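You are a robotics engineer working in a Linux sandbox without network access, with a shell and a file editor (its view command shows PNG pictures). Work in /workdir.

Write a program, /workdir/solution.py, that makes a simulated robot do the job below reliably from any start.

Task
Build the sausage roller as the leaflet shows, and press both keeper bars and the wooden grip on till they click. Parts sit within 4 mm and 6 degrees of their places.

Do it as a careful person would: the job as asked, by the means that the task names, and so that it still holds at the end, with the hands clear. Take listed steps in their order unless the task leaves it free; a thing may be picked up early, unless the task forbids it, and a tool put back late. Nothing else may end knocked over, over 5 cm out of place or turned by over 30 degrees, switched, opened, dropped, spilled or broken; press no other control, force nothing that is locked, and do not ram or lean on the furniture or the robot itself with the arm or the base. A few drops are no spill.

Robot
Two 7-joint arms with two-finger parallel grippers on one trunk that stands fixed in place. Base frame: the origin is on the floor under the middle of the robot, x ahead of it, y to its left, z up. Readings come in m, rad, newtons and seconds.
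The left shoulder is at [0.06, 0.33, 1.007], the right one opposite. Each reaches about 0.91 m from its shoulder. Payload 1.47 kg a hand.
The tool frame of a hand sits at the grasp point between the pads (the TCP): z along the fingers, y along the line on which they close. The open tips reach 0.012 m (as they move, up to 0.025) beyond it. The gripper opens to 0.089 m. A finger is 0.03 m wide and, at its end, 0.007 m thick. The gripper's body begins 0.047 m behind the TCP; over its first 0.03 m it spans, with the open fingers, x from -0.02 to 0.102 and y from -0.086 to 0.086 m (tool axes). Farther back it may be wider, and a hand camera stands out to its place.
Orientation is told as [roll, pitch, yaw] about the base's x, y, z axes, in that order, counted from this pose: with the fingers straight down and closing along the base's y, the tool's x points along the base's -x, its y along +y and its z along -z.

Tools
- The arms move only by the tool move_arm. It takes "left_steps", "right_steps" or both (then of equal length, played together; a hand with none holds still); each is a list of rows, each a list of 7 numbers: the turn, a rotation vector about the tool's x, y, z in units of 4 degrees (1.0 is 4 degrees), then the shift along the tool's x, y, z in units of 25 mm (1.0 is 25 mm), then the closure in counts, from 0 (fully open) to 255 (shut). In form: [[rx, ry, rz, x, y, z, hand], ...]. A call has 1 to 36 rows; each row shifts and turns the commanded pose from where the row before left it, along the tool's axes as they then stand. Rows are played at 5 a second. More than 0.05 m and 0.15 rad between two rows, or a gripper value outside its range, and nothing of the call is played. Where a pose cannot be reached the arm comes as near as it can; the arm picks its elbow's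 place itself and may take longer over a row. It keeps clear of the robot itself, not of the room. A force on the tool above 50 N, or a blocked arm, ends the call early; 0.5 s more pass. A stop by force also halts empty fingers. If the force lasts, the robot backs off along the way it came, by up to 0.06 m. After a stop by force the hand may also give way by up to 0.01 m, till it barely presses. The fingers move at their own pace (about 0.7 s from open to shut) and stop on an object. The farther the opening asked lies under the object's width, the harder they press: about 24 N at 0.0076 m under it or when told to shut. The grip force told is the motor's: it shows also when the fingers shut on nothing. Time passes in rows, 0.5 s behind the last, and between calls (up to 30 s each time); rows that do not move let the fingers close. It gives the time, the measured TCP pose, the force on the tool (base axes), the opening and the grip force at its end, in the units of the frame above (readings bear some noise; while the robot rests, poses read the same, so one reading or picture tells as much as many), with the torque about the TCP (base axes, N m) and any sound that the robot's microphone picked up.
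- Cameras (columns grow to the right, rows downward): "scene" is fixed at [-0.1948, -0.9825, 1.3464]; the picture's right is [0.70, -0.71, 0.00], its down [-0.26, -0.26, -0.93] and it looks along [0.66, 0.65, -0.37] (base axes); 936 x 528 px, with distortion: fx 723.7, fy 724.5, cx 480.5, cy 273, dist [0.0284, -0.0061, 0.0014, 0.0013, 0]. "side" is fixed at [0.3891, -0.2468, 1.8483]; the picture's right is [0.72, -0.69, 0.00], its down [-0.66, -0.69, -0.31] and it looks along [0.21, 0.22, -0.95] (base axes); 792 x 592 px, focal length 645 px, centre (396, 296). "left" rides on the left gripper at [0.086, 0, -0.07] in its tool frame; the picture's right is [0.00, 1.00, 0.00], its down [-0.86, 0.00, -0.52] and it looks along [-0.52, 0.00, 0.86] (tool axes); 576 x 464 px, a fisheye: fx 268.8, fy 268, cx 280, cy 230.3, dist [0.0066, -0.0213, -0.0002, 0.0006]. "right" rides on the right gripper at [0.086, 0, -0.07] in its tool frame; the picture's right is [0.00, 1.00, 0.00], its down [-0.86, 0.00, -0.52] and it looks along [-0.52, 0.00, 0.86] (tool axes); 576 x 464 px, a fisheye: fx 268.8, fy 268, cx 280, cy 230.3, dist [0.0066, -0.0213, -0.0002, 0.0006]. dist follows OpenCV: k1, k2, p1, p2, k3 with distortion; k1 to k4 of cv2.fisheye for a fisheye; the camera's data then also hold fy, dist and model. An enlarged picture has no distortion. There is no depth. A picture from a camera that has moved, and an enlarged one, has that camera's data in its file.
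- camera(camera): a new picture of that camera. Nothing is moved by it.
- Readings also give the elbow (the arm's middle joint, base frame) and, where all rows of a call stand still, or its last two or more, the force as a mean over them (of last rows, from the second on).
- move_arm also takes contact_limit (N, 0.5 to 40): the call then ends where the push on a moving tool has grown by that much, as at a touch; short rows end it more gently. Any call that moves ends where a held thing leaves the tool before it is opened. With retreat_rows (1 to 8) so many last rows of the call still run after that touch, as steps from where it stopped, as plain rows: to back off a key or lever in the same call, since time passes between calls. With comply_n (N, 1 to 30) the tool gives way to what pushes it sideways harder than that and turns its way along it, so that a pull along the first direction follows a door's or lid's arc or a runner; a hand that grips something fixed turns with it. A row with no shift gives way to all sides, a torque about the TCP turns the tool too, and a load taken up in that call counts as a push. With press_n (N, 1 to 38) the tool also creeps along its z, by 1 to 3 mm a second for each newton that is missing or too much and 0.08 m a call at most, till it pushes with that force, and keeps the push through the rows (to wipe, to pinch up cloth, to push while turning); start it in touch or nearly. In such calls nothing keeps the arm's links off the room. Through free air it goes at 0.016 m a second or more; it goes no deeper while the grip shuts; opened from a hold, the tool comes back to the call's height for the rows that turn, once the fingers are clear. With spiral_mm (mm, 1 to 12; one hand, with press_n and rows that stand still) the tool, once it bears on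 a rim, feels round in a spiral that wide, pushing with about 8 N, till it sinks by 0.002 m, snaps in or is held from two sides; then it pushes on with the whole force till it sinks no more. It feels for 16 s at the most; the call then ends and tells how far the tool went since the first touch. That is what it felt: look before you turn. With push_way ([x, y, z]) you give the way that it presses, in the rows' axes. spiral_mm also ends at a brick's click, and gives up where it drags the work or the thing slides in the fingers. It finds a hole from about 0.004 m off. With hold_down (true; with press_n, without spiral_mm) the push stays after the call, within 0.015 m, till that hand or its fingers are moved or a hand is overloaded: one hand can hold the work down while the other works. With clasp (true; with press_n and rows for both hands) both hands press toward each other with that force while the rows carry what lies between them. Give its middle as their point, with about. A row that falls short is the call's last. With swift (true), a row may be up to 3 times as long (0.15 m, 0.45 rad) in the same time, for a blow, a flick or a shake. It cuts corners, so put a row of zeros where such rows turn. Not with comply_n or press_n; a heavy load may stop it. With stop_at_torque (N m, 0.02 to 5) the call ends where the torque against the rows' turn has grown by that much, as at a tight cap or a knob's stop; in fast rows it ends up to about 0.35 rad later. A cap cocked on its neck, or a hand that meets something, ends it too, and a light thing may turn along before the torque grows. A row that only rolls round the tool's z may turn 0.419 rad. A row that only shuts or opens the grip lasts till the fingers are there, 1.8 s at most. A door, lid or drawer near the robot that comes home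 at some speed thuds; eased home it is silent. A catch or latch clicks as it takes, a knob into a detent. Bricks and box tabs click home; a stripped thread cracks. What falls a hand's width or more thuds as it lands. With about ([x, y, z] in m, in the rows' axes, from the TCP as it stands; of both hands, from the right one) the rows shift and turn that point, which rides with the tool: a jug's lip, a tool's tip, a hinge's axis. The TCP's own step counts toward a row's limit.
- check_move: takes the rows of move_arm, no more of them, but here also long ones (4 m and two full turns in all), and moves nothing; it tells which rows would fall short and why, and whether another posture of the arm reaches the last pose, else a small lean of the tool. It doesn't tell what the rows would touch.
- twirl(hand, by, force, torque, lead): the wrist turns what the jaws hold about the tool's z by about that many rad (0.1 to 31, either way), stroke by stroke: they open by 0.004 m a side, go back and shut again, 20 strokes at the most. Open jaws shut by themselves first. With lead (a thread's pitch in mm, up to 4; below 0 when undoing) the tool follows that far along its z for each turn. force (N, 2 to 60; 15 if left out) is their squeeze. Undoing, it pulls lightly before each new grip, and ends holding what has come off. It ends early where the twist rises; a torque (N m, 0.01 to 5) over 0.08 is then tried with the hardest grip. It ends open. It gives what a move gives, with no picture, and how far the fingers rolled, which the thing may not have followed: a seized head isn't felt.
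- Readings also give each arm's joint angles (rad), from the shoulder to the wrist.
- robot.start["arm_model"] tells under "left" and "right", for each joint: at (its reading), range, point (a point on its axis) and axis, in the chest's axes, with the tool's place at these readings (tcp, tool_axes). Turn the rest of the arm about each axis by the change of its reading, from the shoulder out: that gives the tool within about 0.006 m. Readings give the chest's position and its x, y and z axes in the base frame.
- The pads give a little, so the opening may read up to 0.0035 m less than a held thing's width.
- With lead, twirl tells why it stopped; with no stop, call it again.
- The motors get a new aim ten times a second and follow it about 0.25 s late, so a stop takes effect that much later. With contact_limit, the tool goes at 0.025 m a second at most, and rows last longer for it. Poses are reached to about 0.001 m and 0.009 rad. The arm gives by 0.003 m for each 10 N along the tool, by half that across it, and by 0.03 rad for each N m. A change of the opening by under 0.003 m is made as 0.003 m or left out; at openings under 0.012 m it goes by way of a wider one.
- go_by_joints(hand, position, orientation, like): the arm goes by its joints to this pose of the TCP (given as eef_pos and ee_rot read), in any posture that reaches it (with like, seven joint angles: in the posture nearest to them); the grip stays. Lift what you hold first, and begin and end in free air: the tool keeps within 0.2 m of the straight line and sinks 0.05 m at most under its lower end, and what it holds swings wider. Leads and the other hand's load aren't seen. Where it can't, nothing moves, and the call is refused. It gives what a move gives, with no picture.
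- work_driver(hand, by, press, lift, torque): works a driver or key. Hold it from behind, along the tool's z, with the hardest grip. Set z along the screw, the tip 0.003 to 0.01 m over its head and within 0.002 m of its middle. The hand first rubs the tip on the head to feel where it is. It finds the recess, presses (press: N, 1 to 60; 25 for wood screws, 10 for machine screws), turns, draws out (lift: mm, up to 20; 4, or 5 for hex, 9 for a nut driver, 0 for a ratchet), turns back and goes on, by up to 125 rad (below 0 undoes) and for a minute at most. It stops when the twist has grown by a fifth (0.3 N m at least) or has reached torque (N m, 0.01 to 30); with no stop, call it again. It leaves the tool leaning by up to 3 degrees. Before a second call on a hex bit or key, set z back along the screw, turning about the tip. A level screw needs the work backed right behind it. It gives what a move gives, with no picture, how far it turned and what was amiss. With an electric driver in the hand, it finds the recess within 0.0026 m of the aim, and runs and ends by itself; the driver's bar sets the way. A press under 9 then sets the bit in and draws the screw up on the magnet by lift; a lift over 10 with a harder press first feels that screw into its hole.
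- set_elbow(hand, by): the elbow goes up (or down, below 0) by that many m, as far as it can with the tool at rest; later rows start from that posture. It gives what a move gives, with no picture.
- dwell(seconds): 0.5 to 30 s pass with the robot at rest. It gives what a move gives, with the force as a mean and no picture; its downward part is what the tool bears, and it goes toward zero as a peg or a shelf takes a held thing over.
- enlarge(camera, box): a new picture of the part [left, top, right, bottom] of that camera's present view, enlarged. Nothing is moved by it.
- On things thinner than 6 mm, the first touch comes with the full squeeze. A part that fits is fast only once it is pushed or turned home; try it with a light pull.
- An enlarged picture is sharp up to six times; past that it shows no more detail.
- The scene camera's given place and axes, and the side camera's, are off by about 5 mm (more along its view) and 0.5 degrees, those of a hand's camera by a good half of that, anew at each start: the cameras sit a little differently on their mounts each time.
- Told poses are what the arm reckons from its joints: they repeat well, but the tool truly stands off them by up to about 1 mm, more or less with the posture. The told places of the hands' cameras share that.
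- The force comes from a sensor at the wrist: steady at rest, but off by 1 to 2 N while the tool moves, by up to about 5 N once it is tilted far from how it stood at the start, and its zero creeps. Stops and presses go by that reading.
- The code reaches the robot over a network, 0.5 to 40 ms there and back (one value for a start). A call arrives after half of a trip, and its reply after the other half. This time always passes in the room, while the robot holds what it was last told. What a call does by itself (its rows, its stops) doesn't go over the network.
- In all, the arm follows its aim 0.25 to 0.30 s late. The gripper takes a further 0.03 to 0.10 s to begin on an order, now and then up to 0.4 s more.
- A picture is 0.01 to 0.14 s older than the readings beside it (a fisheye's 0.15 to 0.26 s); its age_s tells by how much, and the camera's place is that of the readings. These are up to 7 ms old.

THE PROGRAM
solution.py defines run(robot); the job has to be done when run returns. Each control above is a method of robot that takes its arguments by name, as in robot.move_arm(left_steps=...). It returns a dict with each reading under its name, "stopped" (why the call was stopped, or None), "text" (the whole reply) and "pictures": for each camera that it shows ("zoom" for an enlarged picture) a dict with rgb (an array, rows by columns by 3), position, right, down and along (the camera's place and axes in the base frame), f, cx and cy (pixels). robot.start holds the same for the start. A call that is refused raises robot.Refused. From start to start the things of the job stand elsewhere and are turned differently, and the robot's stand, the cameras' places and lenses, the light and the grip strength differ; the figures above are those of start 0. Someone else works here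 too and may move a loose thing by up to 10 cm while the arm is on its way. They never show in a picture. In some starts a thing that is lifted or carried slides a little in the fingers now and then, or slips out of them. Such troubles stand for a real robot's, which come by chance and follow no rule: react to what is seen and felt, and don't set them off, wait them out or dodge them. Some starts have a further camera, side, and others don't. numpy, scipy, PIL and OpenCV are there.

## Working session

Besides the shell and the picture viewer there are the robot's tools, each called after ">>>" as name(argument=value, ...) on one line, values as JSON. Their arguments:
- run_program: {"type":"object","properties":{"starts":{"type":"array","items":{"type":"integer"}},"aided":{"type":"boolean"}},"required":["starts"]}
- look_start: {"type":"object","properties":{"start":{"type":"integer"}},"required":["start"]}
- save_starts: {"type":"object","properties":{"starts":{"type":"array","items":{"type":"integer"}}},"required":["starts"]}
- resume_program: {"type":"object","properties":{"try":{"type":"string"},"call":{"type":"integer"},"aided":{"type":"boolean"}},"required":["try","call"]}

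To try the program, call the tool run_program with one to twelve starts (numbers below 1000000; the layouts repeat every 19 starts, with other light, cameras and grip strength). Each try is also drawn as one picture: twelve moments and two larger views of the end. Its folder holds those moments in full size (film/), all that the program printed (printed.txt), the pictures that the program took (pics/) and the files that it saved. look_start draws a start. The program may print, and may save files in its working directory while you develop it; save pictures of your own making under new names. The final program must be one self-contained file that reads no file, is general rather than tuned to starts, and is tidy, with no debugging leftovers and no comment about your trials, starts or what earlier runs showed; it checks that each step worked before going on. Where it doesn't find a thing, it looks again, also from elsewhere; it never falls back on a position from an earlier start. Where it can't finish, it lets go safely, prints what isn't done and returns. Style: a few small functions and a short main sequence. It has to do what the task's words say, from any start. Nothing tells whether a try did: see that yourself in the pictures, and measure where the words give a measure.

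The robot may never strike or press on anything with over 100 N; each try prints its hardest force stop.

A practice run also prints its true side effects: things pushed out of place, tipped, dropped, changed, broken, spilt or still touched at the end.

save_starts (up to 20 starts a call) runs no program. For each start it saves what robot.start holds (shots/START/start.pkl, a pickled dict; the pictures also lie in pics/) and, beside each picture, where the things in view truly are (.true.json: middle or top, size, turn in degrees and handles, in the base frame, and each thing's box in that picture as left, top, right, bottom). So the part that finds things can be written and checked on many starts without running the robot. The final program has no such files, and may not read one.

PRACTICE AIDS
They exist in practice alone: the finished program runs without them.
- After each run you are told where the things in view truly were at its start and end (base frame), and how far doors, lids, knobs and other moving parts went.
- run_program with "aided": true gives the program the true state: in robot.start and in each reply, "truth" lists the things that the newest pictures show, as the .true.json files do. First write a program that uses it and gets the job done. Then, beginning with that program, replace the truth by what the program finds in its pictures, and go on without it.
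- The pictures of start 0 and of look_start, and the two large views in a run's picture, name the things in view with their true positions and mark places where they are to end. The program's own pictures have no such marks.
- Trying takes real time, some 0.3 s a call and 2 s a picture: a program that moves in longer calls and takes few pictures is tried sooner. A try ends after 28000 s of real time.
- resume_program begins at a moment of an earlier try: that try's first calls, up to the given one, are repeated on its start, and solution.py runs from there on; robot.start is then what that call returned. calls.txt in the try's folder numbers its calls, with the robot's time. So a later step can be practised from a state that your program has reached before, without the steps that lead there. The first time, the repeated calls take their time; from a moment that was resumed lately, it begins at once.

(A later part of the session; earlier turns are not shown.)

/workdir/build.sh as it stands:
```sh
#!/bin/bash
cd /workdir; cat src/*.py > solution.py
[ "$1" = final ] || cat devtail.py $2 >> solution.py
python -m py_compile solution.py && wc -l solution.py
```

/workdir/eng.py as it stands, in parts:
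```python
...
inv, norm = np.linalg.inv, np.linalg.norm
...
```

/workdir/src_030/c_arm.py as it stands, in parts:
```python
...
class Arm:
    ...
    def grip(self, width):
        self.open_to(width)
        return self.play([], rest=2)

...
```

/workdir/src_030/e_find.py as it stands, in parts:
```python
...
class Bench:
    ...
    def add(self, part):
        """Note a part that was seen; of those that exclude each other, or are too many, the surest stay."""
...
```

>>> run_program(starts=[102,103,104,105,106,107,108,109,110,111,112,113])

```text
start 102: the program ran to its end; ended at 609 s after 367 calls; force stops 0; side effects: none; picture: runs/031_start102/film.png
truly, at the start (base frame, m): sausage roller frame middle [0.636, 0.041, 0.767], turned 3.0 degrees; notched side rail middle [0.663, 0.443, 0.764], turned 4.0 degrees; notched side rail middle [0.666, 0.398, 0.764], turned 4.0 degrees; steel roller middle [0.569, -0.264, 0.755], turned -88.0 degrees; steel roller middle [0.621, -0.262, 0.755], turned -88.0 degrees; steel roller middle [0.673, -0.261, 0.755], turned -88.0 degrees; steel roller middle [0.725, -0.259, 0.755], turned -88.0 degrees; steel roller middle [0.777, -0.258, 0.755], turned -88.0 degrees; black keeper bar middle [0.669, 0.353, 0.751], turned -86.0 degrees; black keeper bar middle [0.672, 0.308, 0.751], turned -86.0 degrees; wooden roller grip middle [0.714, 0.26, 0.758], turned -126.0 degrees
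truly, at the end (base frame, m): sausage roller frame middle [0.636, 0.041, 0.767], turned 3.0 degrees; notched side rail middle [0.692, 0.043, 0.765], turned -87.0 degrees; notched side rail middle [0.528, 0.036, 0.765], turned -87.0 degrees; steel roller middle [0.608, 0.12, 0.776], turned -177.0 degrees; steel roller middle [0.609, 0.08, 0.776], turned -177.0 degrees; steel roller middle [0.611, 0.04, 0.776], turned -177.0 degrees; steel roller middle [0.613, 0.0, 0.776], turned -177.0 degrees; steel roller middle [0.615, -0.04, 0.776], turned -177.0 degrees; black keeper bar middle [0.693, 0.044, 0.792], turned -177.0 degrees; black keeper bar middle [0.529, 0.036, 0.792], turned -177.0 degrees; wooden roller grip middle [0.741, 0.046, 0.779], turned 86.0 degrees; roller rail tray middle [0.669, 0.352, 0.751], turned -86.0 degrees; roller tray middle [0.671, -0.261, 0.747], turned -89.0 degrees
The sausage roller is built.

start 103: the program ran to its end; ended at 739 s after 403 calls; force stops 0; side effects: none; picture: runs/031_start103/film.png
truly, at the start (base frame, m): sausage roller frame middle [0.654, -0.016, 0.767], turned 89.0 degrees; notched side rail middle [0.68, 0.403, 0.764], turned 0.0 degrees; notched side rail middle [0.68, 0.358, 0.764], turned 0.0 degrees; steel roller middle [0.568, -0.315, 0.755], turned -89.0 degrees; steel roller middle [0.62, -0.313, 0.755], turned -89.0 degrees; steel roller middle [0.672, -0.312, 0.755], turned -89.0 degrees; steel roller middle [0.724, -0.311, 0.755], turned -89.0 degrees; steel roller middle [0.776, -0.31, 0.755], turned -89.0 degrees; black keeper bar middle [0.68, 0.313, 0.751], turned -90.0 degrees; black keeper bar middle [0.68, 0.268, 0.751], turned -90.0 degrees; wooden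 roller grip middle [0.519, 0.184, 0.753], turned 172.0 degrees; roller tray middle [0.673, -0.312, 0.747], turned -89.0 degrees; roller rail tray middle [0.68, 0.31, 0.751], turned -90.0 degrees
truly, at the end (base frame, m): sausage roller frame middle [0.654, -0.016, 0.767], turned 89.0 degrees; notched side rail middle [0.652, -0.123, 0.765], turned -1.0 degrees; notched side rail middle [0.655, 0.041, 0.765], turned -1.0 degrees; steel roller middle [0.734, -0.042, 0.776], turned -91.0 degrees; steel roller middle [0.693, -0.042, 0.776], turned 89.0 degrees; steel roller middle [0.654, -0.042, 0.776], turned 89.0 degrees; steel roller middle [0.614, -0.04, 0.776], turned 89.0 degrees; steel roller middle [0.574, -0.04, 0.776], turned -91.0 degrees; black keeper bar middle [0.655, 0.041, 0.792], turned -91.0 degrees; black keeper bar middle [0.652, -0.123, 0.792], turned -91.0 degrees; wooden roller grip middle [0.656, 0.089, 0.779], turned 30.0 degrees; roller tray middle [0.677, -0.312, 0.747], turned -89.0 degrees; roller rail tray middle [0.68, 0.31, 0.751], turned -90.0 degrees
The sausage roller is built.

start 104: the program ran to its end; ended at 601 s after 365 calls; force stops 0; side effects: none; picture: runs/031_start104/film.png
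truly, at the start (base frame, m): sausage roller frame middle [0.669, -0.015, 0.767], turned -87.0 degrees; notched side rail middle [0.664, 0.4, 0.764], turned 2.0 degrees; notched side rail middle [0.666, 0.355, 0.764], turned 2.0 degrees; steel roller middle [0.572, -0.323, 0.755], turned -88.0 degrees; steel roller middle [0.624, -0.321, 0.755], turned -88.0 degrees; steel roller middle [0.676, -0.32, 0.755], turned -88.0 degrees; steel roller middle [0.728, -0.318, 0.755], turned -88.0 degrees; steel roller middle [0.778, -0.289, 0.756], turned 91.0 degrees; black keeper bar middle [0.668, 0.31, 0.751], turned -88.0 degrees; black keeper bar middle [0.67, 0.265, 0.751], turned -88.0 degrees; wooden roller grip middle [0.724, 0.204, 0.758], turned -174.0 degrees
truly, at the end (base frame, m): sausage roller frame middle [0.669, -0.015, 0.767], turned -87.0 degrees; notched side rail middle [0.672, -0.071, 0.765], turned 3.0 degrees; notched side rail middle [0.664, 0.093, 0.765], turned 3.0 degrees; steel roller middle [0.748, 0.015, 0.776], turned 93.0 degrees; steel roller middle [0.708, 0.013, 0.776], turned 93.0 degrees; steel roller middle [0.668, 0.01, 0.776], turned 93.0 degrees; steel roller middle [0.628, 0.009, 0.776], turned 92.0 degrees; steel roller middle [0.588, 0.007, 0.776], turned 93.0 degrees; black keeper bar middle [0.672, -0.071, 0.792], turned -87.0 degrees; black keeper bar middle [0.664, 0.092, 0.792], turned -87.0 degrees; wooden roller grip middle [0.674, -0.119, 0.779], turned 31.0 degrees; roller rail tray middle [0.668, 0.306, 0.751], turned -88.0 degrees; roller tray middle [0.672, -0.32, 0.747], turned -88.0 degrees
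The sausage roller is built.

start 105: the program ran to its end; ended at 788 s after 441 calls; force stops 0; side effects: none; picture: runs/031_start105/film.png
truly, at the start (base frame, m): sausage roller frame middle [0.685, -0.057, 0.767], turned 172.0 degrees; notched side rail middle [0.688, 0.367, 0.764], turned 3.0 degrees; notched side rail middle [0.69, 0.322, 0.764], turned 3.0 degrees; steel roller middle [0.621, -0.357, 0.755], turned -88.0 degrees; steel roller middle [0.673, -0.355, 0.755], turned -88.0 degrees; steel roller middle [0.725, -0.354, 0.755], turned -88.0 degrees; steel roller middle [0.777, -0.352, 0.755], turned -88.0 degrees; steel roller middle [0.829, -0.35, 0.755], turned -88.0 degrees; black keeper bar middle [0.692, 0.277, 0.751], turned -87.0 degrees; black keeper bar middle [0.694, 0.232, 0.751], turned -87.0 degrees; wooden roller grip middle [0.696, 0.184, 0.777], turned -87.0 degrees
truly, at the end (base frame, m): sausage roller frame middle [0.656, -0.055, 0.767], turned 173.0 degrees; notched side rail middle [0.763, -0.068, 0.765], turned -97.0 degrees; notched side rail middle [0.6, -0.048, 0.765], turned -97.0 degrees; steel roller middle [0.692, 0.02, 0.776], turned -7.0 degrees; steel roller middle [0.687, -0.019, 0.776], turned -7.0 degrees; steel roller middle [0.681, -0.058, 0.776], turned -7.0 degrees; steel roller middle [0.675, -0.098, 0.776], turned -7.0 degrees; steel roller middle [0.672, -0.138, 0.776], turned -7.0 degrees; black keeper bar middle [0.763, -0.068, 0.792], turned 173.0 degrees; black keeper bar middle [0.6, -0.049, 0.792], turned 173.0 degrees; wooden roller grip middle [0.552, -0.043, 0.779], turned -110.0 degrees; roller rail tray middle [0.692, 0.274, 0.751], turned -87.0 degrees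; roller tray middle [0.722, -0.354, 0.747], turned -88.0 degrees
The sausage roller is built.

start 106: the program ran to its end; ended at 593 s after 383 calls; force stops 0; side effects: none; picture: runs/031_start106/film.png
truly, at the start (base frame, m): sausage roller frame middle [0.64, 0.033, 0.767], turned -93.0 degrees; notched side rail middle [0.671, 0.478, 0.764], turned -2.0 degrees; notched side rail middle [0.67, 0.433, 0.764], turned -2.0 degrees; steel roller middle [0.566, -0.238, 0.755], turned -94.0 degrees; steel roller middle [0.618, -0.242, 0.755], turned -94.0 degrees; steel roller middle [0.67, -0.246, 0.755], turned -94.0 degrees; steel roller middle [0.721, -0.25, 0.755], turned -94.0 degrees; steel roller middle [0.773, -0.254, 0.755], turned -94.0 degrees; black keeper bar middle [0.668, 0.388, 0.751], turned -92.0 degrees; black keeper bar middle [0.667, 0.343, 0.751], turned -92.0 degrees; wooden roller grip middle [0.581, 0.296, 0.758], turned 130.0 degrees; roller tray middle [0.67, -0.246, 0.747], turned -94.0 degrees
truly, at the end (base frame, m): sausage roller frame middle [0.64, 0.033, 0.767], turned -93.0 degrees; notched side rail middle [0.644, 0.14, 0.765], turned -2.0 degrees; notched side rail middle [0.637, -0.023, 0.765], turned -3.0 degrees; steel roller middle [0.721, 0.055, 0.776], turned -93.0 degrees; steel roller middle [0.68, 0.056, 0.776], turned -92.0 degrees; steel roller middle [0.641, 0.059, 0.776], turned -92.0 degrees; steel roller middle [0.601, 0.061, 0.776], turned -92.0 degrees; steel roller middle [0.561, 0.062, 0.776], turned -92.0 degrees; black keeper bar middle [0.644, 0.14, 0.792], turned -93.0 degrees; black keeper bar middle [0.637, -0.024, 0.792], turned -92.0 degrees; wooden roller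 grip middle [0.635, -0.072, 0.779], turned 40.0 degrees; roller rail tray middle [0.668, 0.385, 0.751], turned -92.0 degrees; roller tray middle [0.673, -0.247, 0.747], turned -94.0 degrees
The sausage roller is built.

start 107: the program ran to its end; ended at 596 s after 369 calls; force stops 0; side effects: none; picture: runs/031_start107/film.png
truly, at the start (base frame, m): sausage roller frame middle [0.7, -0.058, 0.767], turned -85.0 degrees; notched side rail middle [0.719, 0.359, 0.764], turned -2.0 degrees; notched side rail middle [0.717, 0.314, 0.764], turned -2.0 degrees; steel roller middle [0.613, -0.392, 0.755], turned -86.0 degrees; steel roller middle [0.665, -0.389, 0.755], turned -86.0 degrees; steel roller middle [0.717, -0.385, 0.755], turned -86.0 degrees; steel roller middle [0.769, -0.382, 0.755], turned -86.0 degrees; steel roller middle [0.821, -0.379, 0.755], turned -86.0 degrees; black keeper bar middle [0.716, 0.269, 0.751], turned -92.0 degrees; black keeper bar middle [0.714, 0.224, 0.751], turned -92.0 degrees; wooden roller grip middle [0.749, 0.177, 0.757], turned 69.0 degrees
truly, at the end (base frame, m): sausage roller frame middle [0.7, -0.058, 0.767], turned -85.0 degrees; notched side rail middle [0.69, 0.049, 0.765], turned 5.0 degrees; notched side rail middle [0.705, -0.114, 0.765], turned 5.0 degrees; steel roller middle [0.777, -0.025, 0.776], turned 95.0 degrees; steel roller middle [0.737, -0.028, 0.776], turned 95.0 degrees; steel roller middle [0.698, -0.032, 0.776], turned 95.0 degrees; steel roller middle [0.658, -0.035, 0.776], turned 95.0 degrees; steel roller middle [0.618, -0.039, 0.776], turned 95.0 degrees; black keeper bar middle [0.691, 0.049, 0.792], turned -85.0 degrees; black keeper bar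 middle [0.705, -0.114, 0.792], turned -85.0 degrees; wooden roller grip middle [0.709, -0.162, 0.779], turned -73.0 degrees; roller tray middle [0.717, -0.385, 0.747], turned -86.0 degrees; roller rail tray middle [0.716, 0.267, 0.751], turned -92.0 degrees
The sausage roller is built.

start 108: the program ran to its end; ended at 614 s after 415 calls; force stops 0; side effects: none; picture: runs/031_start108/film.png
truly, at the start (base frame, m): sausage roller frame middle [0.7, -0.009, 0.767], turned 84.0 degrees; notched side rail middle [0.722, 0.398, 0.764], turned -6.0 degrees; notched side rail middle [0.717, 0.354, 0.764], turned -6.0 degrees; steel roller middle [0.621, -0.315, 0.755], turned -90.0 degrees; steel roller middle [0.673, -0.315, 0.755], turned -90.0 degrees; steel roller middle [0.725, -0.315, 0.755], turned -90.0 degrees; steel roller middle [0.777, -0.315, 0.755], turned -90.0 degrees; steel roller middle [0.829, -0.315, 0.755], turned -90.0 degrees; black keeper bar middle [0.713, 0.309, 0.751], turned -96.0 degrees; black keeper bar middle [0.708, 0.264, 0.751], turned -96.0 degrees; wooden roller grip middle [0.664, 0.228, 0.758], turned -21.0 degrees
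truly, at the end (base frame, m): sausage roller frame middle [0.7, -0.009, 0.767], turned 84.0 degrees; notched side rail middle [0.706, 0.048, 0.765], turned -6.0 degrees; notched side rail middle [0.688, -0.115, 0.765], turned -6.0 degrees; steel roller middle [0.777, -0.043, 0.776], turned -96.0 degrees; steel roller middle [0.737, -0.037, 0.776], turned -96.0 degrees; steel roller middle [0.698, -0.033, 0.776], turned -96.0 degrees; steel roller middle [0.658, -0.029, 0.776], turned -96.0 degrees; steel roller middle [0.618, -0.024, 0.776], turned -96.0 degrees; black keeper bar middle [0.706, 0.048, 0.792], turned -96.0 degrees; black keeper bar middle [0.688, -0.115, 0.792], turned -96.0 degrees; wooden roller grip middle [0.712, 0.095, 0.779], turned 59.0 degrees; roller rail tray middle [0.712, 0.306, 0.751], turned -96.0 degrees; roller tray middle [0.726, -0.315, 0.747], turned -90.0 degrees
The sausage roller is built.

start 109: the program ran to its end; ended at 758 s after 436 calls; force stops 0; side effects: none; picture: runs/031_start109/film.png
truly, at the start (base frame, m): sausage roller frame middle [0.704, 0.061, 0.767], turned 93.0 degrees; notched side rail middle [0.691, 0.443, 0.764], turned 0.0 degrees; notched side rail middle [0.691, 0.398, 0.764], turned 0.0 degrees; steel roller middle [0.604, -0.208, 0.755], turned -89.0 degrees; steel roller middle [0.656, -0.207, 0.755], turned -89.0 degrees; steel roller middle [0.708, -0.206, 0.755], turned -89.0 degrees; steel roller middle [0.76, -0.205, 0.755], turned -89.0 degrees; steel roller middle [0.812, -0.205, 0.755], turned -89.0 degrees; black keeper bar middle [0.69, 0.353, 0.751], turned -90.0 degrees; black keeper bar middle [0.69, 0.308, 0.751], turned -90.0 degrees; wooden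 roller grip middle [0.652, 0.259, 0.758], turned -21.0 degrees
truly, at the end (base frame, m): sausage roller frame middle [0.704, 0.061, 0.767], turned 93.0 degrees; notched side rail middle [0.702, 0.118, 0.765], turned 3.0 degrees; notched side rail middle [0.709, -0.046, 0.765], turned 3.0 degrees; steel roller middle [0.786, 0.039, 0.776], turned -87.0 degrees; steel roller middle [0.746, 0.038, 0.776], turned -87.0 degrees; steel roller middle [0.706, 0.036, 0.776], turned -87.0 degrees; steel roller middle [0.666, 0.034, 0.776], turned -87.0 degrees; steel roller middle [0.625, 0.032, 0.776], turned -88.0 degrees; black keeper bar middle [0.702, 0.117, 0.792], turned -87.0 degrees; black keeper bar middle [0.709, -0.047, 0.792], turned -87.0 degrees; wooden roller grip middle [0.7, 0.165, 0.779], turned 134.0 degrees; roller rail tray middle [0.69, 0.349, 0.751], turned -90.0 degrees; roller tray middle [0.709, -0.206, 0.747], turned -89.0 degrees
Looking again: the right arm did not arrive (stopped in row 5 (right hand): the held thing left the tool; the commanded pose is now the measured one)
Looking again: the left arm did not arrive (stopped in row 5 (left hand): the held thing left the tool; the commanded pose is now the measured one)
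The sausage roller is built.

start 110: the program ran to its end; ended at 858 s after 562 calls; force stops 0; side effects: none; picture: runs/031_start110/film.png
truly, at the start (base frame, m): sausage roller frame middle [0.655, -0.025, 0.767], turned -89.0 degrees; notched side rail middle [0.645, 0.393, 0.764], turned 7.0 degrees; notched side rail middle [0.65, 0.348, 0.764], turned 7.0 degrees; steel roller middle [0.558, -0.349, 0.755], turned -84.0 degrees; steel roller middle [0.609, -0.343, 0.755], turned -84.0 degrees; steel roller middle [0.661, -0.337, 0.755], turned -84.0 degrees; steel roller middle [0.713, -0.331, 0.755], turned -84.0 degrees; steel roller middle [0.904, -0.36, 0.751], turned -90.0 degrees; black keeper bar middle [0.656, 0.303, 0.751], turned -83.0 degrees; black keeper bar middle [0.661, 0.259, 0.751], turned -83.0 degrees; wooden roller grip middle [0.592, 0.212, 0.757], turned 122.0 degrees; roller rail tray middle [0.656, 0.3, 0.751], turned -83.0 degrees
truly, at the end (base frame, m): sausage roller frame middle [0.654, -0.025, 0.767], turned -90.0 degrees; notched side rail middle [0.654, -0.081, 0.765], turned 0.0 degrees; notched side rail middle [0.653, 0.083, 0.765], turned 0.0 degrees; steel roller middle [0.734, 0.001, 0.776], turned 90.0 degrees; steel roller middle [0.694, 0.002, 0.776], turned 90.0 degrees; steel roller middle [0.654, 0.001, 0.776], turned 90.0 degrees; steel roller middle [0.613, 0.001, 0.776], turned 90.0 degrees; steel roller middle [0.573, 0.001, 0.776], turned 90.0 degrees; black keeper bar middle [0.655, -0.081, 0.792], turned -90.0 degrees; black keeper bar middle [0.654, 0.083, 0.792], turned -90.0 degrees; wooden roller grip middle [0.655, -0.129, 0.779], turned -109.0 degrees; roller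 tray middle [0.658, -0.337, 0.747], turned -84.0 degrees; roller rail tray middle [0.657, 0.298, 0.751], turned -83.0 degrees
Looking again: a bar does not go into its seat
The sausage roller is built.

start 111: the program ran to its end; ended at 686 s after 413 calls; force stops 0; side effects: none; picture: runs/031_start111/film.png
truly, at the start (base frame, m): sausage roller frame middle [0.663, -0.089, 0.767], turned -76.0 degrees; notched side rail middle [0.67, 0.326, 0.764], turned -4.0 degrees; notched side rail middle [0.667, 0.281, 0.764], turned -4.0 degrees; steel roller middle [0.561, -0.432, 0.755], turned -87.0 degrees; steel roller middle [0.613, -0.429, 0.755], turned -87.0 degrees; steel roller middle [0.664, -0.427, 0.755], turned -87.0 degrees; steel roller middle [0.716, -0.424, 0.755], turned -87.0 degrees; steel roller middle [0.768, -0.421, 0.755], turned -87.0 degrees; black keeper bar middle [0.664, 0.236, 0.751], turned -94.0 degrees; black keeper bar middle [0.661, 0.192, 0.751], turned -94.0 degrees; wooden roller grip middle [0.622, 0.151, 0.757], turned 83.0 degrees
truly, at the end (base frame, m): sausage roller frame middle [0.664, -0.089, 0.767], turned -76.0 degrees; notched side rail middle [0.637, 0.015, 0.765], turned 14.0 degrees; notched side rail middle [0.677, -0.144, 0.765], turned 14.0 degrees; steel roller middle [0.735, -0.043, 0.776], turned 104.0 degrees; steel roller middle [0.696, -0.054, 0.776], turned 104.0 degrees; steel roller middle [0.658, -0.064, 0.776], turned 104.0 degrees; steel roller middle [0.619, -0.073, 0.776], turned 104.0 degrees; steel roller middle [0.58, -0.082, 0.776], turned 104.0 degrees; black keeper bar middle [0.637, 0.016, 0.792], turned -76.0 degrees; black keeper bar middle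 [0.677, -0.143, 0.792], turned -76.0 degrees; wooden roller grip middle [0.689, -0.19, 0.779], turned 129.0 degrees; roller tray middle [0.666, -0.426, 0.747], turned -87.0 degrees; roller rail tray middle [0.664, 0.233, 0.751], turned -94.0 degrees
Looking again: the right arm did not arrive (stopped in row 4 (right hand): the held thing left the tool; the commanded pose is now the measured one)
The sausage roller is built.

start 112: the program ran to its end; ended at 695 s after 390 calls; force stops 0; side effects: none; picture: runs/031_start112/film.png
truly, at the start (base frame, m): sausage roller frame middle [0.67, -0.047, 0.767], turned -94.0 degrees; notched side rail middle [0.661, 0.334, 0.764], turned -4.0 degrees; notched side rail middle [0.658, 0.289, 0.764], turned -4.0 degrees; steel roller middle [0.564, -0.365, 0.755], turned -89.0 degrees; steel roller middle [0.616, -0.364, 0.755], turned -89.0 degrees; steel roller middle [0.668, -0.362, 0.755], turned -89.0 degrees; steel roller middle [0.72, -0.361, 0.755], turned -89.0 degrees; steel roller middle [0.772, -0.36, 0.755], turned -89.0 degrees; black keeper bar middle [0.655, 0.245, 0.751], turned -94.0 degrees; black keeper bar middle [0.652, 0.2, 0.751], turned -94.0 degrees; wooden roller grip middle [0.605, 0.136, 0.758], turned 5.0 degrees; roller rail tray middle [0.655, 0.242, 0.751], turned -94.0 degrees; roller tray middle [0.669, -0.362, 0.747], turned -89.0 degrees
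truly, at the end (base frame, m): sausage roller frame middle [0.67, -0.047, 0.767], turned -94.0 degrees; notched side rail middle [0.676, 0.06, 0.765], turned -4.0 degrees; notched side rail middle [0.666, -0.103, 0.765], turned -4.0 degrees; steel roller middle [0.751, -0.026, 0.776], turned 86.0 degrees; steel roller middle [0.711, -0.024, 0.776], turned 86.0 degrees; steel roller middle [0.671, -0.021, 0.776], turned -94.0 degrees; steel roller middle [0.631, -0.019, 0.776], turned -94.0 degrees; steel roller middle [0.591, -0.016, 0.776], turned 87.0 degrees; black keeper bar middle [0.677, 0.06, 0.792], turned -94.0 degrees; black keeper bar middle [0.666, -0.103, 0.792], turned -94.0 degrees; wooden roller grip middle [0.663, -0.151, 0.779], turned -10.0 degrees; roller tray middle [0.668, -0.362, 0.747], turned -89.0 degrees; roller rail tray middle [0.655, 0.241, 0.751], turned -94.0 degrees
The sausage roller is built.

start 113: the program ran to its end; ended at 731 s after 435 calls; force stops 0; side effects: none; picture: runs/031_start113/film.png
truly, at the start (base frame, m): sausage roller frame middle [0.686, 0.03, 0.767], turned -90.0 degrees; notched side rail middle [0.665, 0.422, 0.764], turned 2.0 degrees; notched side rail middle [0.667, 0.377, 0.764], turned 2.0 degrees; steel roller middle [0.558, -0.261, 0.755], turned -82.0 degrees; steel roller middle [0.61, -0.254, 0.755], turned -82.0 degrees; steel roller middle [0.661, -0.246, 0.755], turned -82.0 degrees; steel roller middle [0.712, -0.239, 0.755], turned -82.0 degrees; steel roller middle [0.764, -0.232, 0.755], turned -82.0 degrees; black keeper bar middle [0.669, 0.332, 0.751], turned -88.0 degrees; black keeper bar middle [0.67, 0.288, 0.751], turned -88.0 degrees; wooden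 roller grip middle [0.697, 0.243, 0.758], turned 74.0 degrees; roller tray middle [0.661, -0.246, 0.747], turned -82.0 degrees
truly, at the end (base frame, m): sausage roller frame middle [0.686, 0.03, 0.767], turned -90.0 degrees; notched side rail middle [0.686, -0.027, 0.765], turned 0.0 degrees; notched side rail middle [0.686, 0.137, 0.765], turned 0.0 degrees; steel roller middle [0.766, 0.055, 0.776], turned -90.0 degrees; steel roller middle [0.726, 0.055, 0.776], turned 90.0 degrees; steel roller middle [0.686, 0.056, 0.776], turned -90.0 degrees; steel roller middle [0.646, 0.055, 0.776], turned 90.0 degrees; steel roller middle [0.606, 0.056, 0.776], turned 90.0 degrees; black keeper bar middle [0.686, -0.027, 0.792], turned -90.0 degrees; black keeper bar middle [0.686, 0.137, 0.792], turned -90.0 degrees; wooden roller grip middle [0.686, -0.075, 0.779], turned 42.0 degrees; roller rail tray middle [0.669, 0.329, 0.751], turned -88.0 degrees; roller tray middle [0.658, -0.247, 0.747], turned -82.0 degrees
Looking again: a roller is not where it was seen
The sausage roller is built.
```

```bash
cd /workdir && cat > chk.py <<'EOF'
"""Measures true end poses (mm, deg) against the seats. Rows: frame, 2 rails, 5 rollers, 2 bars, grip."""
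import sys, numpy as np
for line in sys.stdin:
    if not line.strip(): continue
    name, rest = line.split(':')
    rows = [np.array(r.split(), float) for r in rest.split(';')]
    f = rows[0]; a = np.radians(f[3]); R = np.array([[np.cos(a), np.sin(a)], [-np.sin(a), np.cos(a)]])
    loc = [np.r_[R @ (r[:2] - f[:2]) + [25.5, 0], r[2], r[3] - f[3]] for r in rows[1:]]
    seats = [([(-82, 0, 765), (82, 0, 765)], 90)] * 2 + [([(0, y, 776) for y in range(-80, 81, 40)], 0)] * 5 + [([(-82, 0, 792), (82, 0, 792)], 0)] * 2 + [([(130, 0, 779)], None)]
    used, worst, turn = set(), 0, 0
    for p, (s, yaw) in zip(loc, seats):
        d = np.linalg.norm(np.array(s) - p[:3], axis=1); used.add(s[d.argmin()]); worst = max(worst, d.min())
        if yaw is not None: turn = max(turn, abs((p[3] - yaw + 90) % 180 - 90))
    print(name, 'seats', len(used), 'worst mm %.1f' % worst, 'worst deg %.0f' % turn)
EOF
python chk.py <<'EOF'
100: 714 1 767 84; 702 -106 765 -6; 720 57 765 -6; 791 -33 776 -96; 750 -30 776 -96; 712 -24 776 -96; 672 -20 776 -96; 632 -16 776 -96; 702 -106 792 -96; 720 57 792 -96; 725 105 779 68
101: 682 31 767 -88; 684 -25 765 2; 677 139 765 2; 760 60 776 -88; 720 59 776 -88; 680 58 776 -87; 641 55 776 -88; 601 54 776 -88; 684 -25 792 -88; 677 139 792 -88; 686 -73 779 32
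102: 636 41 767 3; 692 43 765 -87; 528 36 765 -87; 608 120 776 -177; 609 80 776 -177; 611 40 776 -177; 613 0 776 -177; 615 -40 776 -177; 693 44 792 -177; 529 36 792 -177; 741 46 779 86
103: 654 -16 767 89; 652 -123 765 -1; 655 41 765 -1; 734 -42 776 -91; 693 -42 776 89; 654 -42 776 89; 614 -40 776 89; 574 -40 776 -91; 655 41 792 -91; 652 -123 792 -91; 656 89 779 30
104: 669 -15 767 -87; 672 -71 765 3; 664 93 765 3; 748 15 776 93; 708 13 776 93; 668 10 776 93; 628 9 776 92; 588 7 776 93; 672 -71 792 -87; 664 92 792 -87; 674 -119 779 31
105: 656 -55 767 173; 763 -68 765 -97; 600 -48 765 -97; 692 20 776 -7; 687 -19 776 -7; 681 -58 776 -7; 675 -98 776 -7; 672 -138 776 -7; 763 -68 792 173; 600 -49 792 173; 552 -43 779 -110
106: 640 33 767 -93; 644 140 765 -2; 637 -23 765 -3; 721 55 776 -93; 680 56 776 -92; 641 59 776 -92; 601 61 776 -92; 561 62 776 -92; 644 140 792 -93; 637 -24 792 -92; 635 -72 779 40
107: 700 -58 767 -85; 690 49 765 5; 705 -114 765 5; 777 -25 776 95; 737 -28 776 95; 698 -32 776 95; 658 -35 776 95; 618 -39 776 95; 691 49 792 -85; 705 -114 792 -85; 709 -162 779 -73
108: 700 -9 767 84; 706 48 765 -6; 688 -115 765 -6; 777 -43 776 -96; 737 -37 776 -96; 698 -33 776 -96; 658 -29 776 -96; 618 -24 776 -96; 706 48 792 -96; 688 -115 792 -96; 712 95 779 59
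109: 704 61 767 93; 702 118 765 3; 709 -46 765 3; 786 39 776 -87; 746 38 776 -87; 706 36 776 -87; 666 34 776 -87; 625 32 776 -88; 702 117 792 -87; 709 -47 792 -87; 700 165 779 134
110: 654 -25 767 -90; 654 -81 765 0; 653 83 765 0; 734 1 776 90; 694 2 776 90; 654 1 776 90; 613 1 776 90; 573 1 776 90; 655 -81 792 -90; 654 83 792 -90; 655 -129 779 -109
111: 664 -89 767 -76; 637 15 765 14; 677 -144 765 14; 735 -43 776 104; 696 -54 776 104; 658 -64 776 104; 619 -73 776 104; 580 -82 776 104; 637 16 792 -76; 677 -143 792 -76; 689 -190 779 129
112: 670 -47 767 -94; 676 60 765 -4; 666 -103 765 -4; 751 -26 776 86; 711 -24 776 86; 671 -21 776 -94; 631 -19 776 -94; 591 -16 776 87; 677 60 792 -94; 666 -103 792 -94; 663 -151 779 -10
113: 686 30 767 -90; 686 -27 765 0; 686 137 765 0; 766 55 776 -90; 726 55 776 90; 686 56 776 -90; 646 55 776 90; 606 56 776 90; 686 -27 792 -90; 686 137 792 -90; 686 -75 779 42
EOF
ls runs/031_start110/pics | head -5; ls runs/031_start110/pics | wc -l; cat runs/031_start110/printed.txt
```

```text
100 seats 10 worst mm 1.8 worst deg 0
101 seats 10 worst mm 1.9 worst deg 1
102 seats 10 worst mm 1.7 worst deg 0
103 seats 10 worst mm 1.0 worst deg 0
104 seats 10 worst mm 0.9 worst deg 1
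105 seats 10 worst mm 1.6 worst deg 0
106 seats 10 worst mm 1.7 worst deg 1
107 seats 10 worst mm 1.3 worst deg 0
108 seats 10 worst mm 2.0 worst deg 0
109 seats 10 worst mm 1.5 worst deg 1
110 seats 10 worst mm 1.5 worst deg 0
111 seats 10 worst mm 2.0 worst deg 0
112 seats 10 worst mm 1.5 worst deg 1
113 seats 10 worst mm 0.5 worst deg 0
000_left.json
000_left.png
000_right.json
000_right.png
000_scene.json
564
Looking again: a bar does not go into its seat
The sausage roller is built.
```

View /workdir/runs/031_start110/film.png

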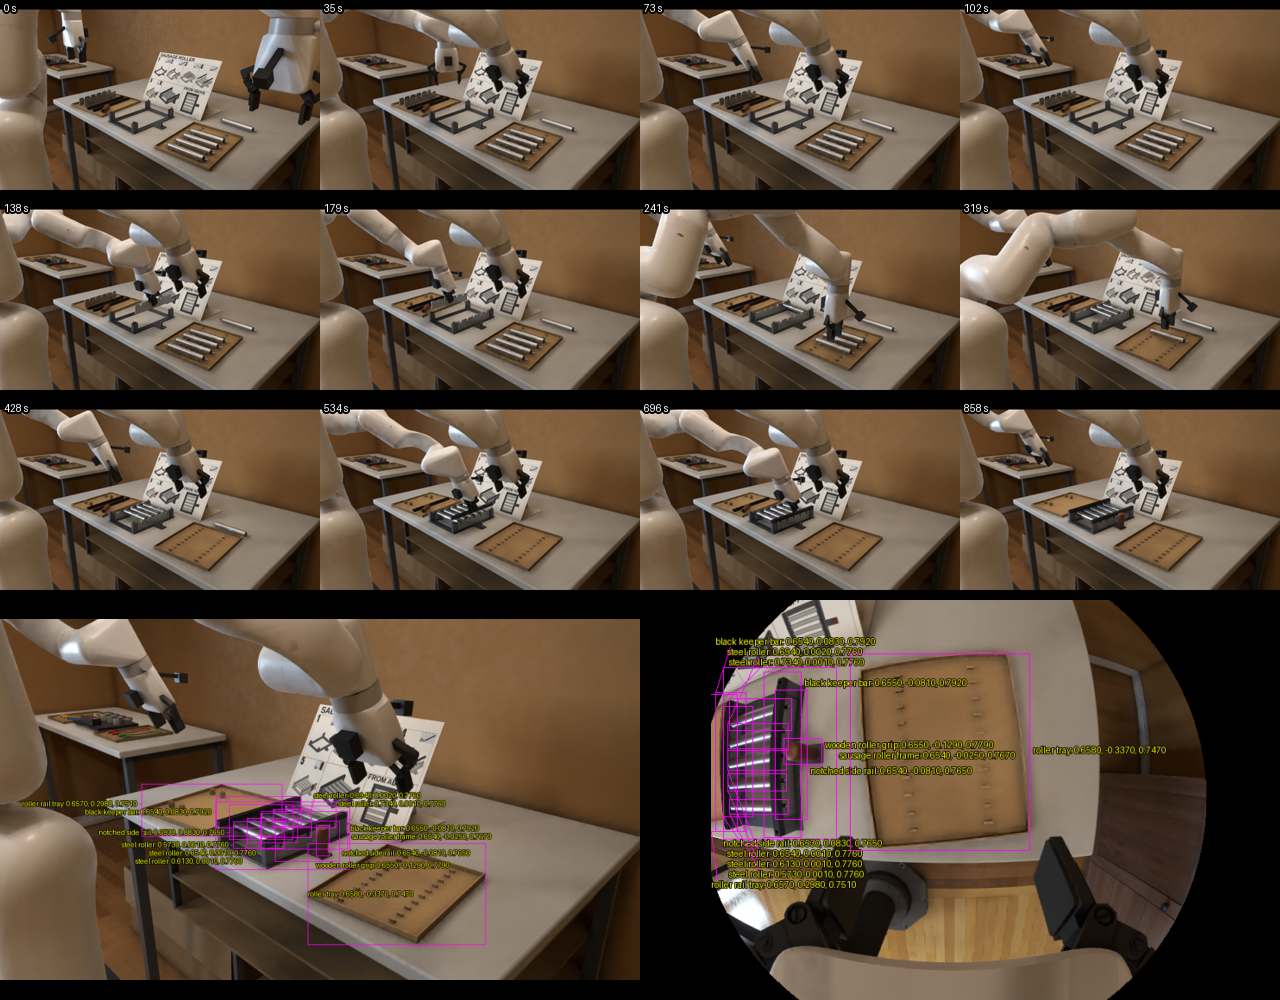

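View /workdir/runs/031_start109/film.png

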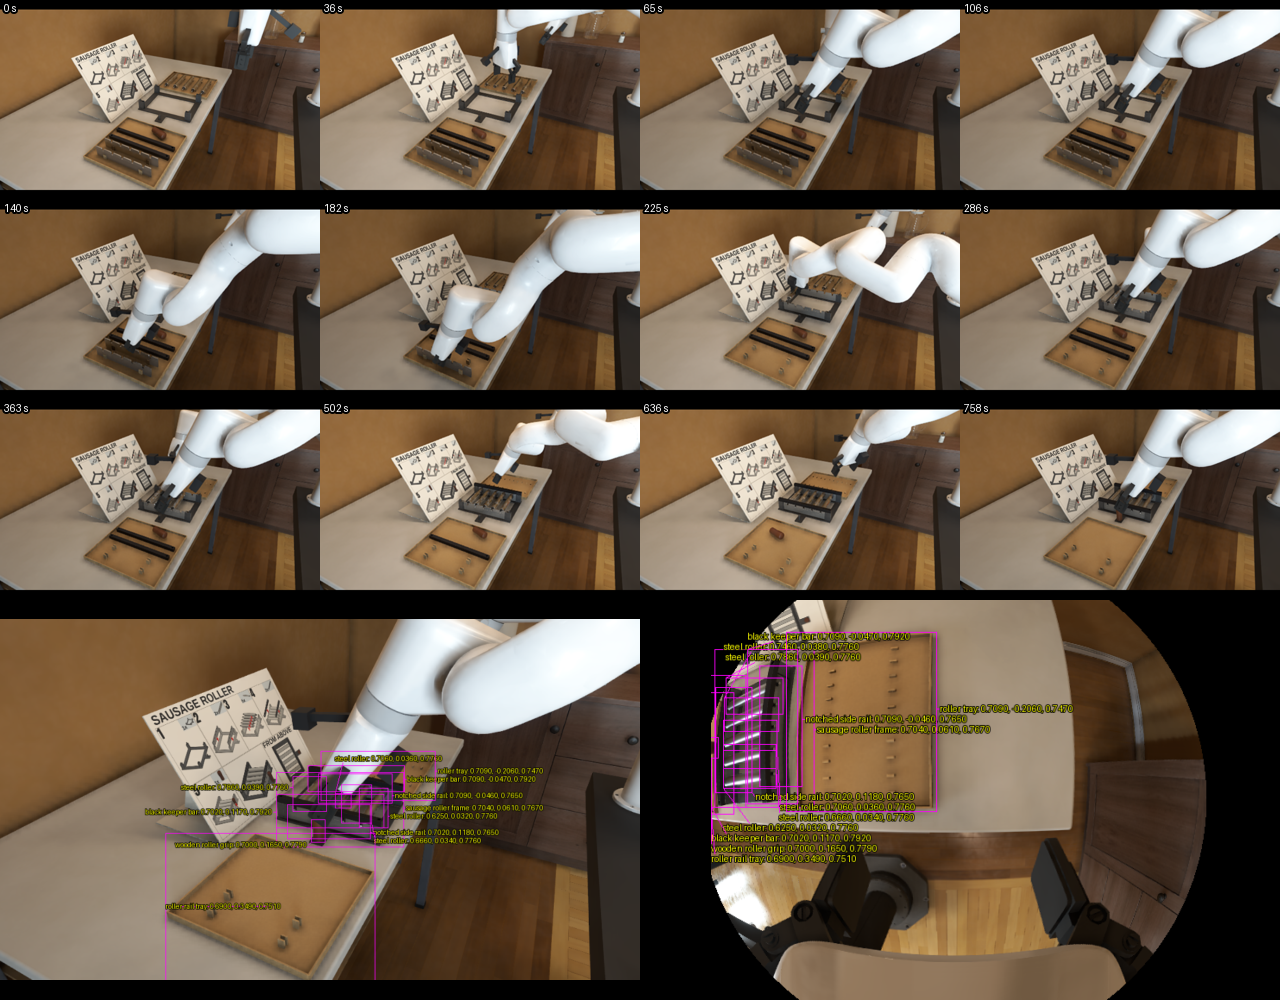

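```bash
cd /workdir && cp solution.py final_031.py && ./build.sh dev && cat sm.py t42.py | head -60
```

```text
1629 solution.py
# sm.py RUN_startK [from_call] [to_call]: summary of troubles, surveys, picks with truth
import sys,re,pickle,os
d='runs/'+sys.argv[1]; a=int(sys.argv[2]) if len(sys.argv)>2 else 0; b=int(sys.argv[3]) if len(sys.argv)>3 else 1e9; n=0; out=[]; prev=None
K={'rail':'side rail','roller':'steel','bar':'keeper','grip':'wooden'}
def tr(n,kind,p):
    for m in range(n,n+6):
        f=f'{d}/v{m:03d}.pkl'
        if os.path.exists(f):
            t=[t for t in pickle.load(open(f,'rb'))['truth'] or [] if K.get(kind,'frame') in t['name']]
            if t:
                t=min(t,key=lambda t:sum((1000*c-q)**2 for c,q in zip(t['centre'],p))); return 'T(%d,%d,%d|y%d t%d)'%(*[round(1000*c) for c in t['centre']],t['yaw'],t['tilt'])
    return ''
trouble=True
for l in open(d+'/log.txt'):
    m=re.search(r'#(\d+)',l)
    if m: n=int(m[1])
    if not a<=n<=b: continue
    l=re.sub(r'(\d)\.\d(?=[,|)])',r'\1',l.rstrip()).replace('-0,','0,')
    if l.startswith('TROUBLE'): print('#%d'%n,l[8:110]); trouble=True
    elif l.startswith('LOOSE'):
        w=l.split('] '); parts=w[1].split() if len(w)>1 else []
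        odd=[p for p in parts if p.endswith('P') or float(p[-4:])<0.6]; print('  #%d LOOSE'%n,w[0].count(',')+(len(w[0])>8),len(parts),*odd)
    elif l.startswith('PICK') and trouble:
        m=re.match(r'PICK (\w+)\(([^|]*)',l); print('  ',l[:60],tr(n,m[1],[float(x) for x in m[2].split(',')]))
    elif l.startswith(('HAND_OVER','SET_DOWN','SLIDE','SHIFT','DRAG','PRESS_HOME','PRETEND')): print('  ',l[:50])
    elif l.startswith('ALIGN'): trouble=False
    elif l.startswith('Traceback'): print('EXC')
# attempts per insert
import glob,re,sys
R={}
for d in sorted(sum((glob.glob('runs/%s*'%a) for a in sys.argv[1:]),[])):
    cur=None; al=False
    for l in open(d+'/log.txt'):
        if l.startswith('ALIGN'):
            k=l.split()[1]; al=True
            if cur is None: cur=[]; R.setdefault(k,[]).append((d[5:].replace('start',''),l.split()[2],cur))
        elif al and 'short' in l[:12]: cur.append(round(float(l.split()[1]))); al=False
        elif l.startswith(('LET_GO','TROUBLE','INSTALL')): cur=None; al=False
for k,r in R.items():
    print(k,len(r),'first try',sum(len(c)==1 for _,_,c in r)); print('   ',*['%s%s%s'%x for x in r if len(x[2])>1])
```

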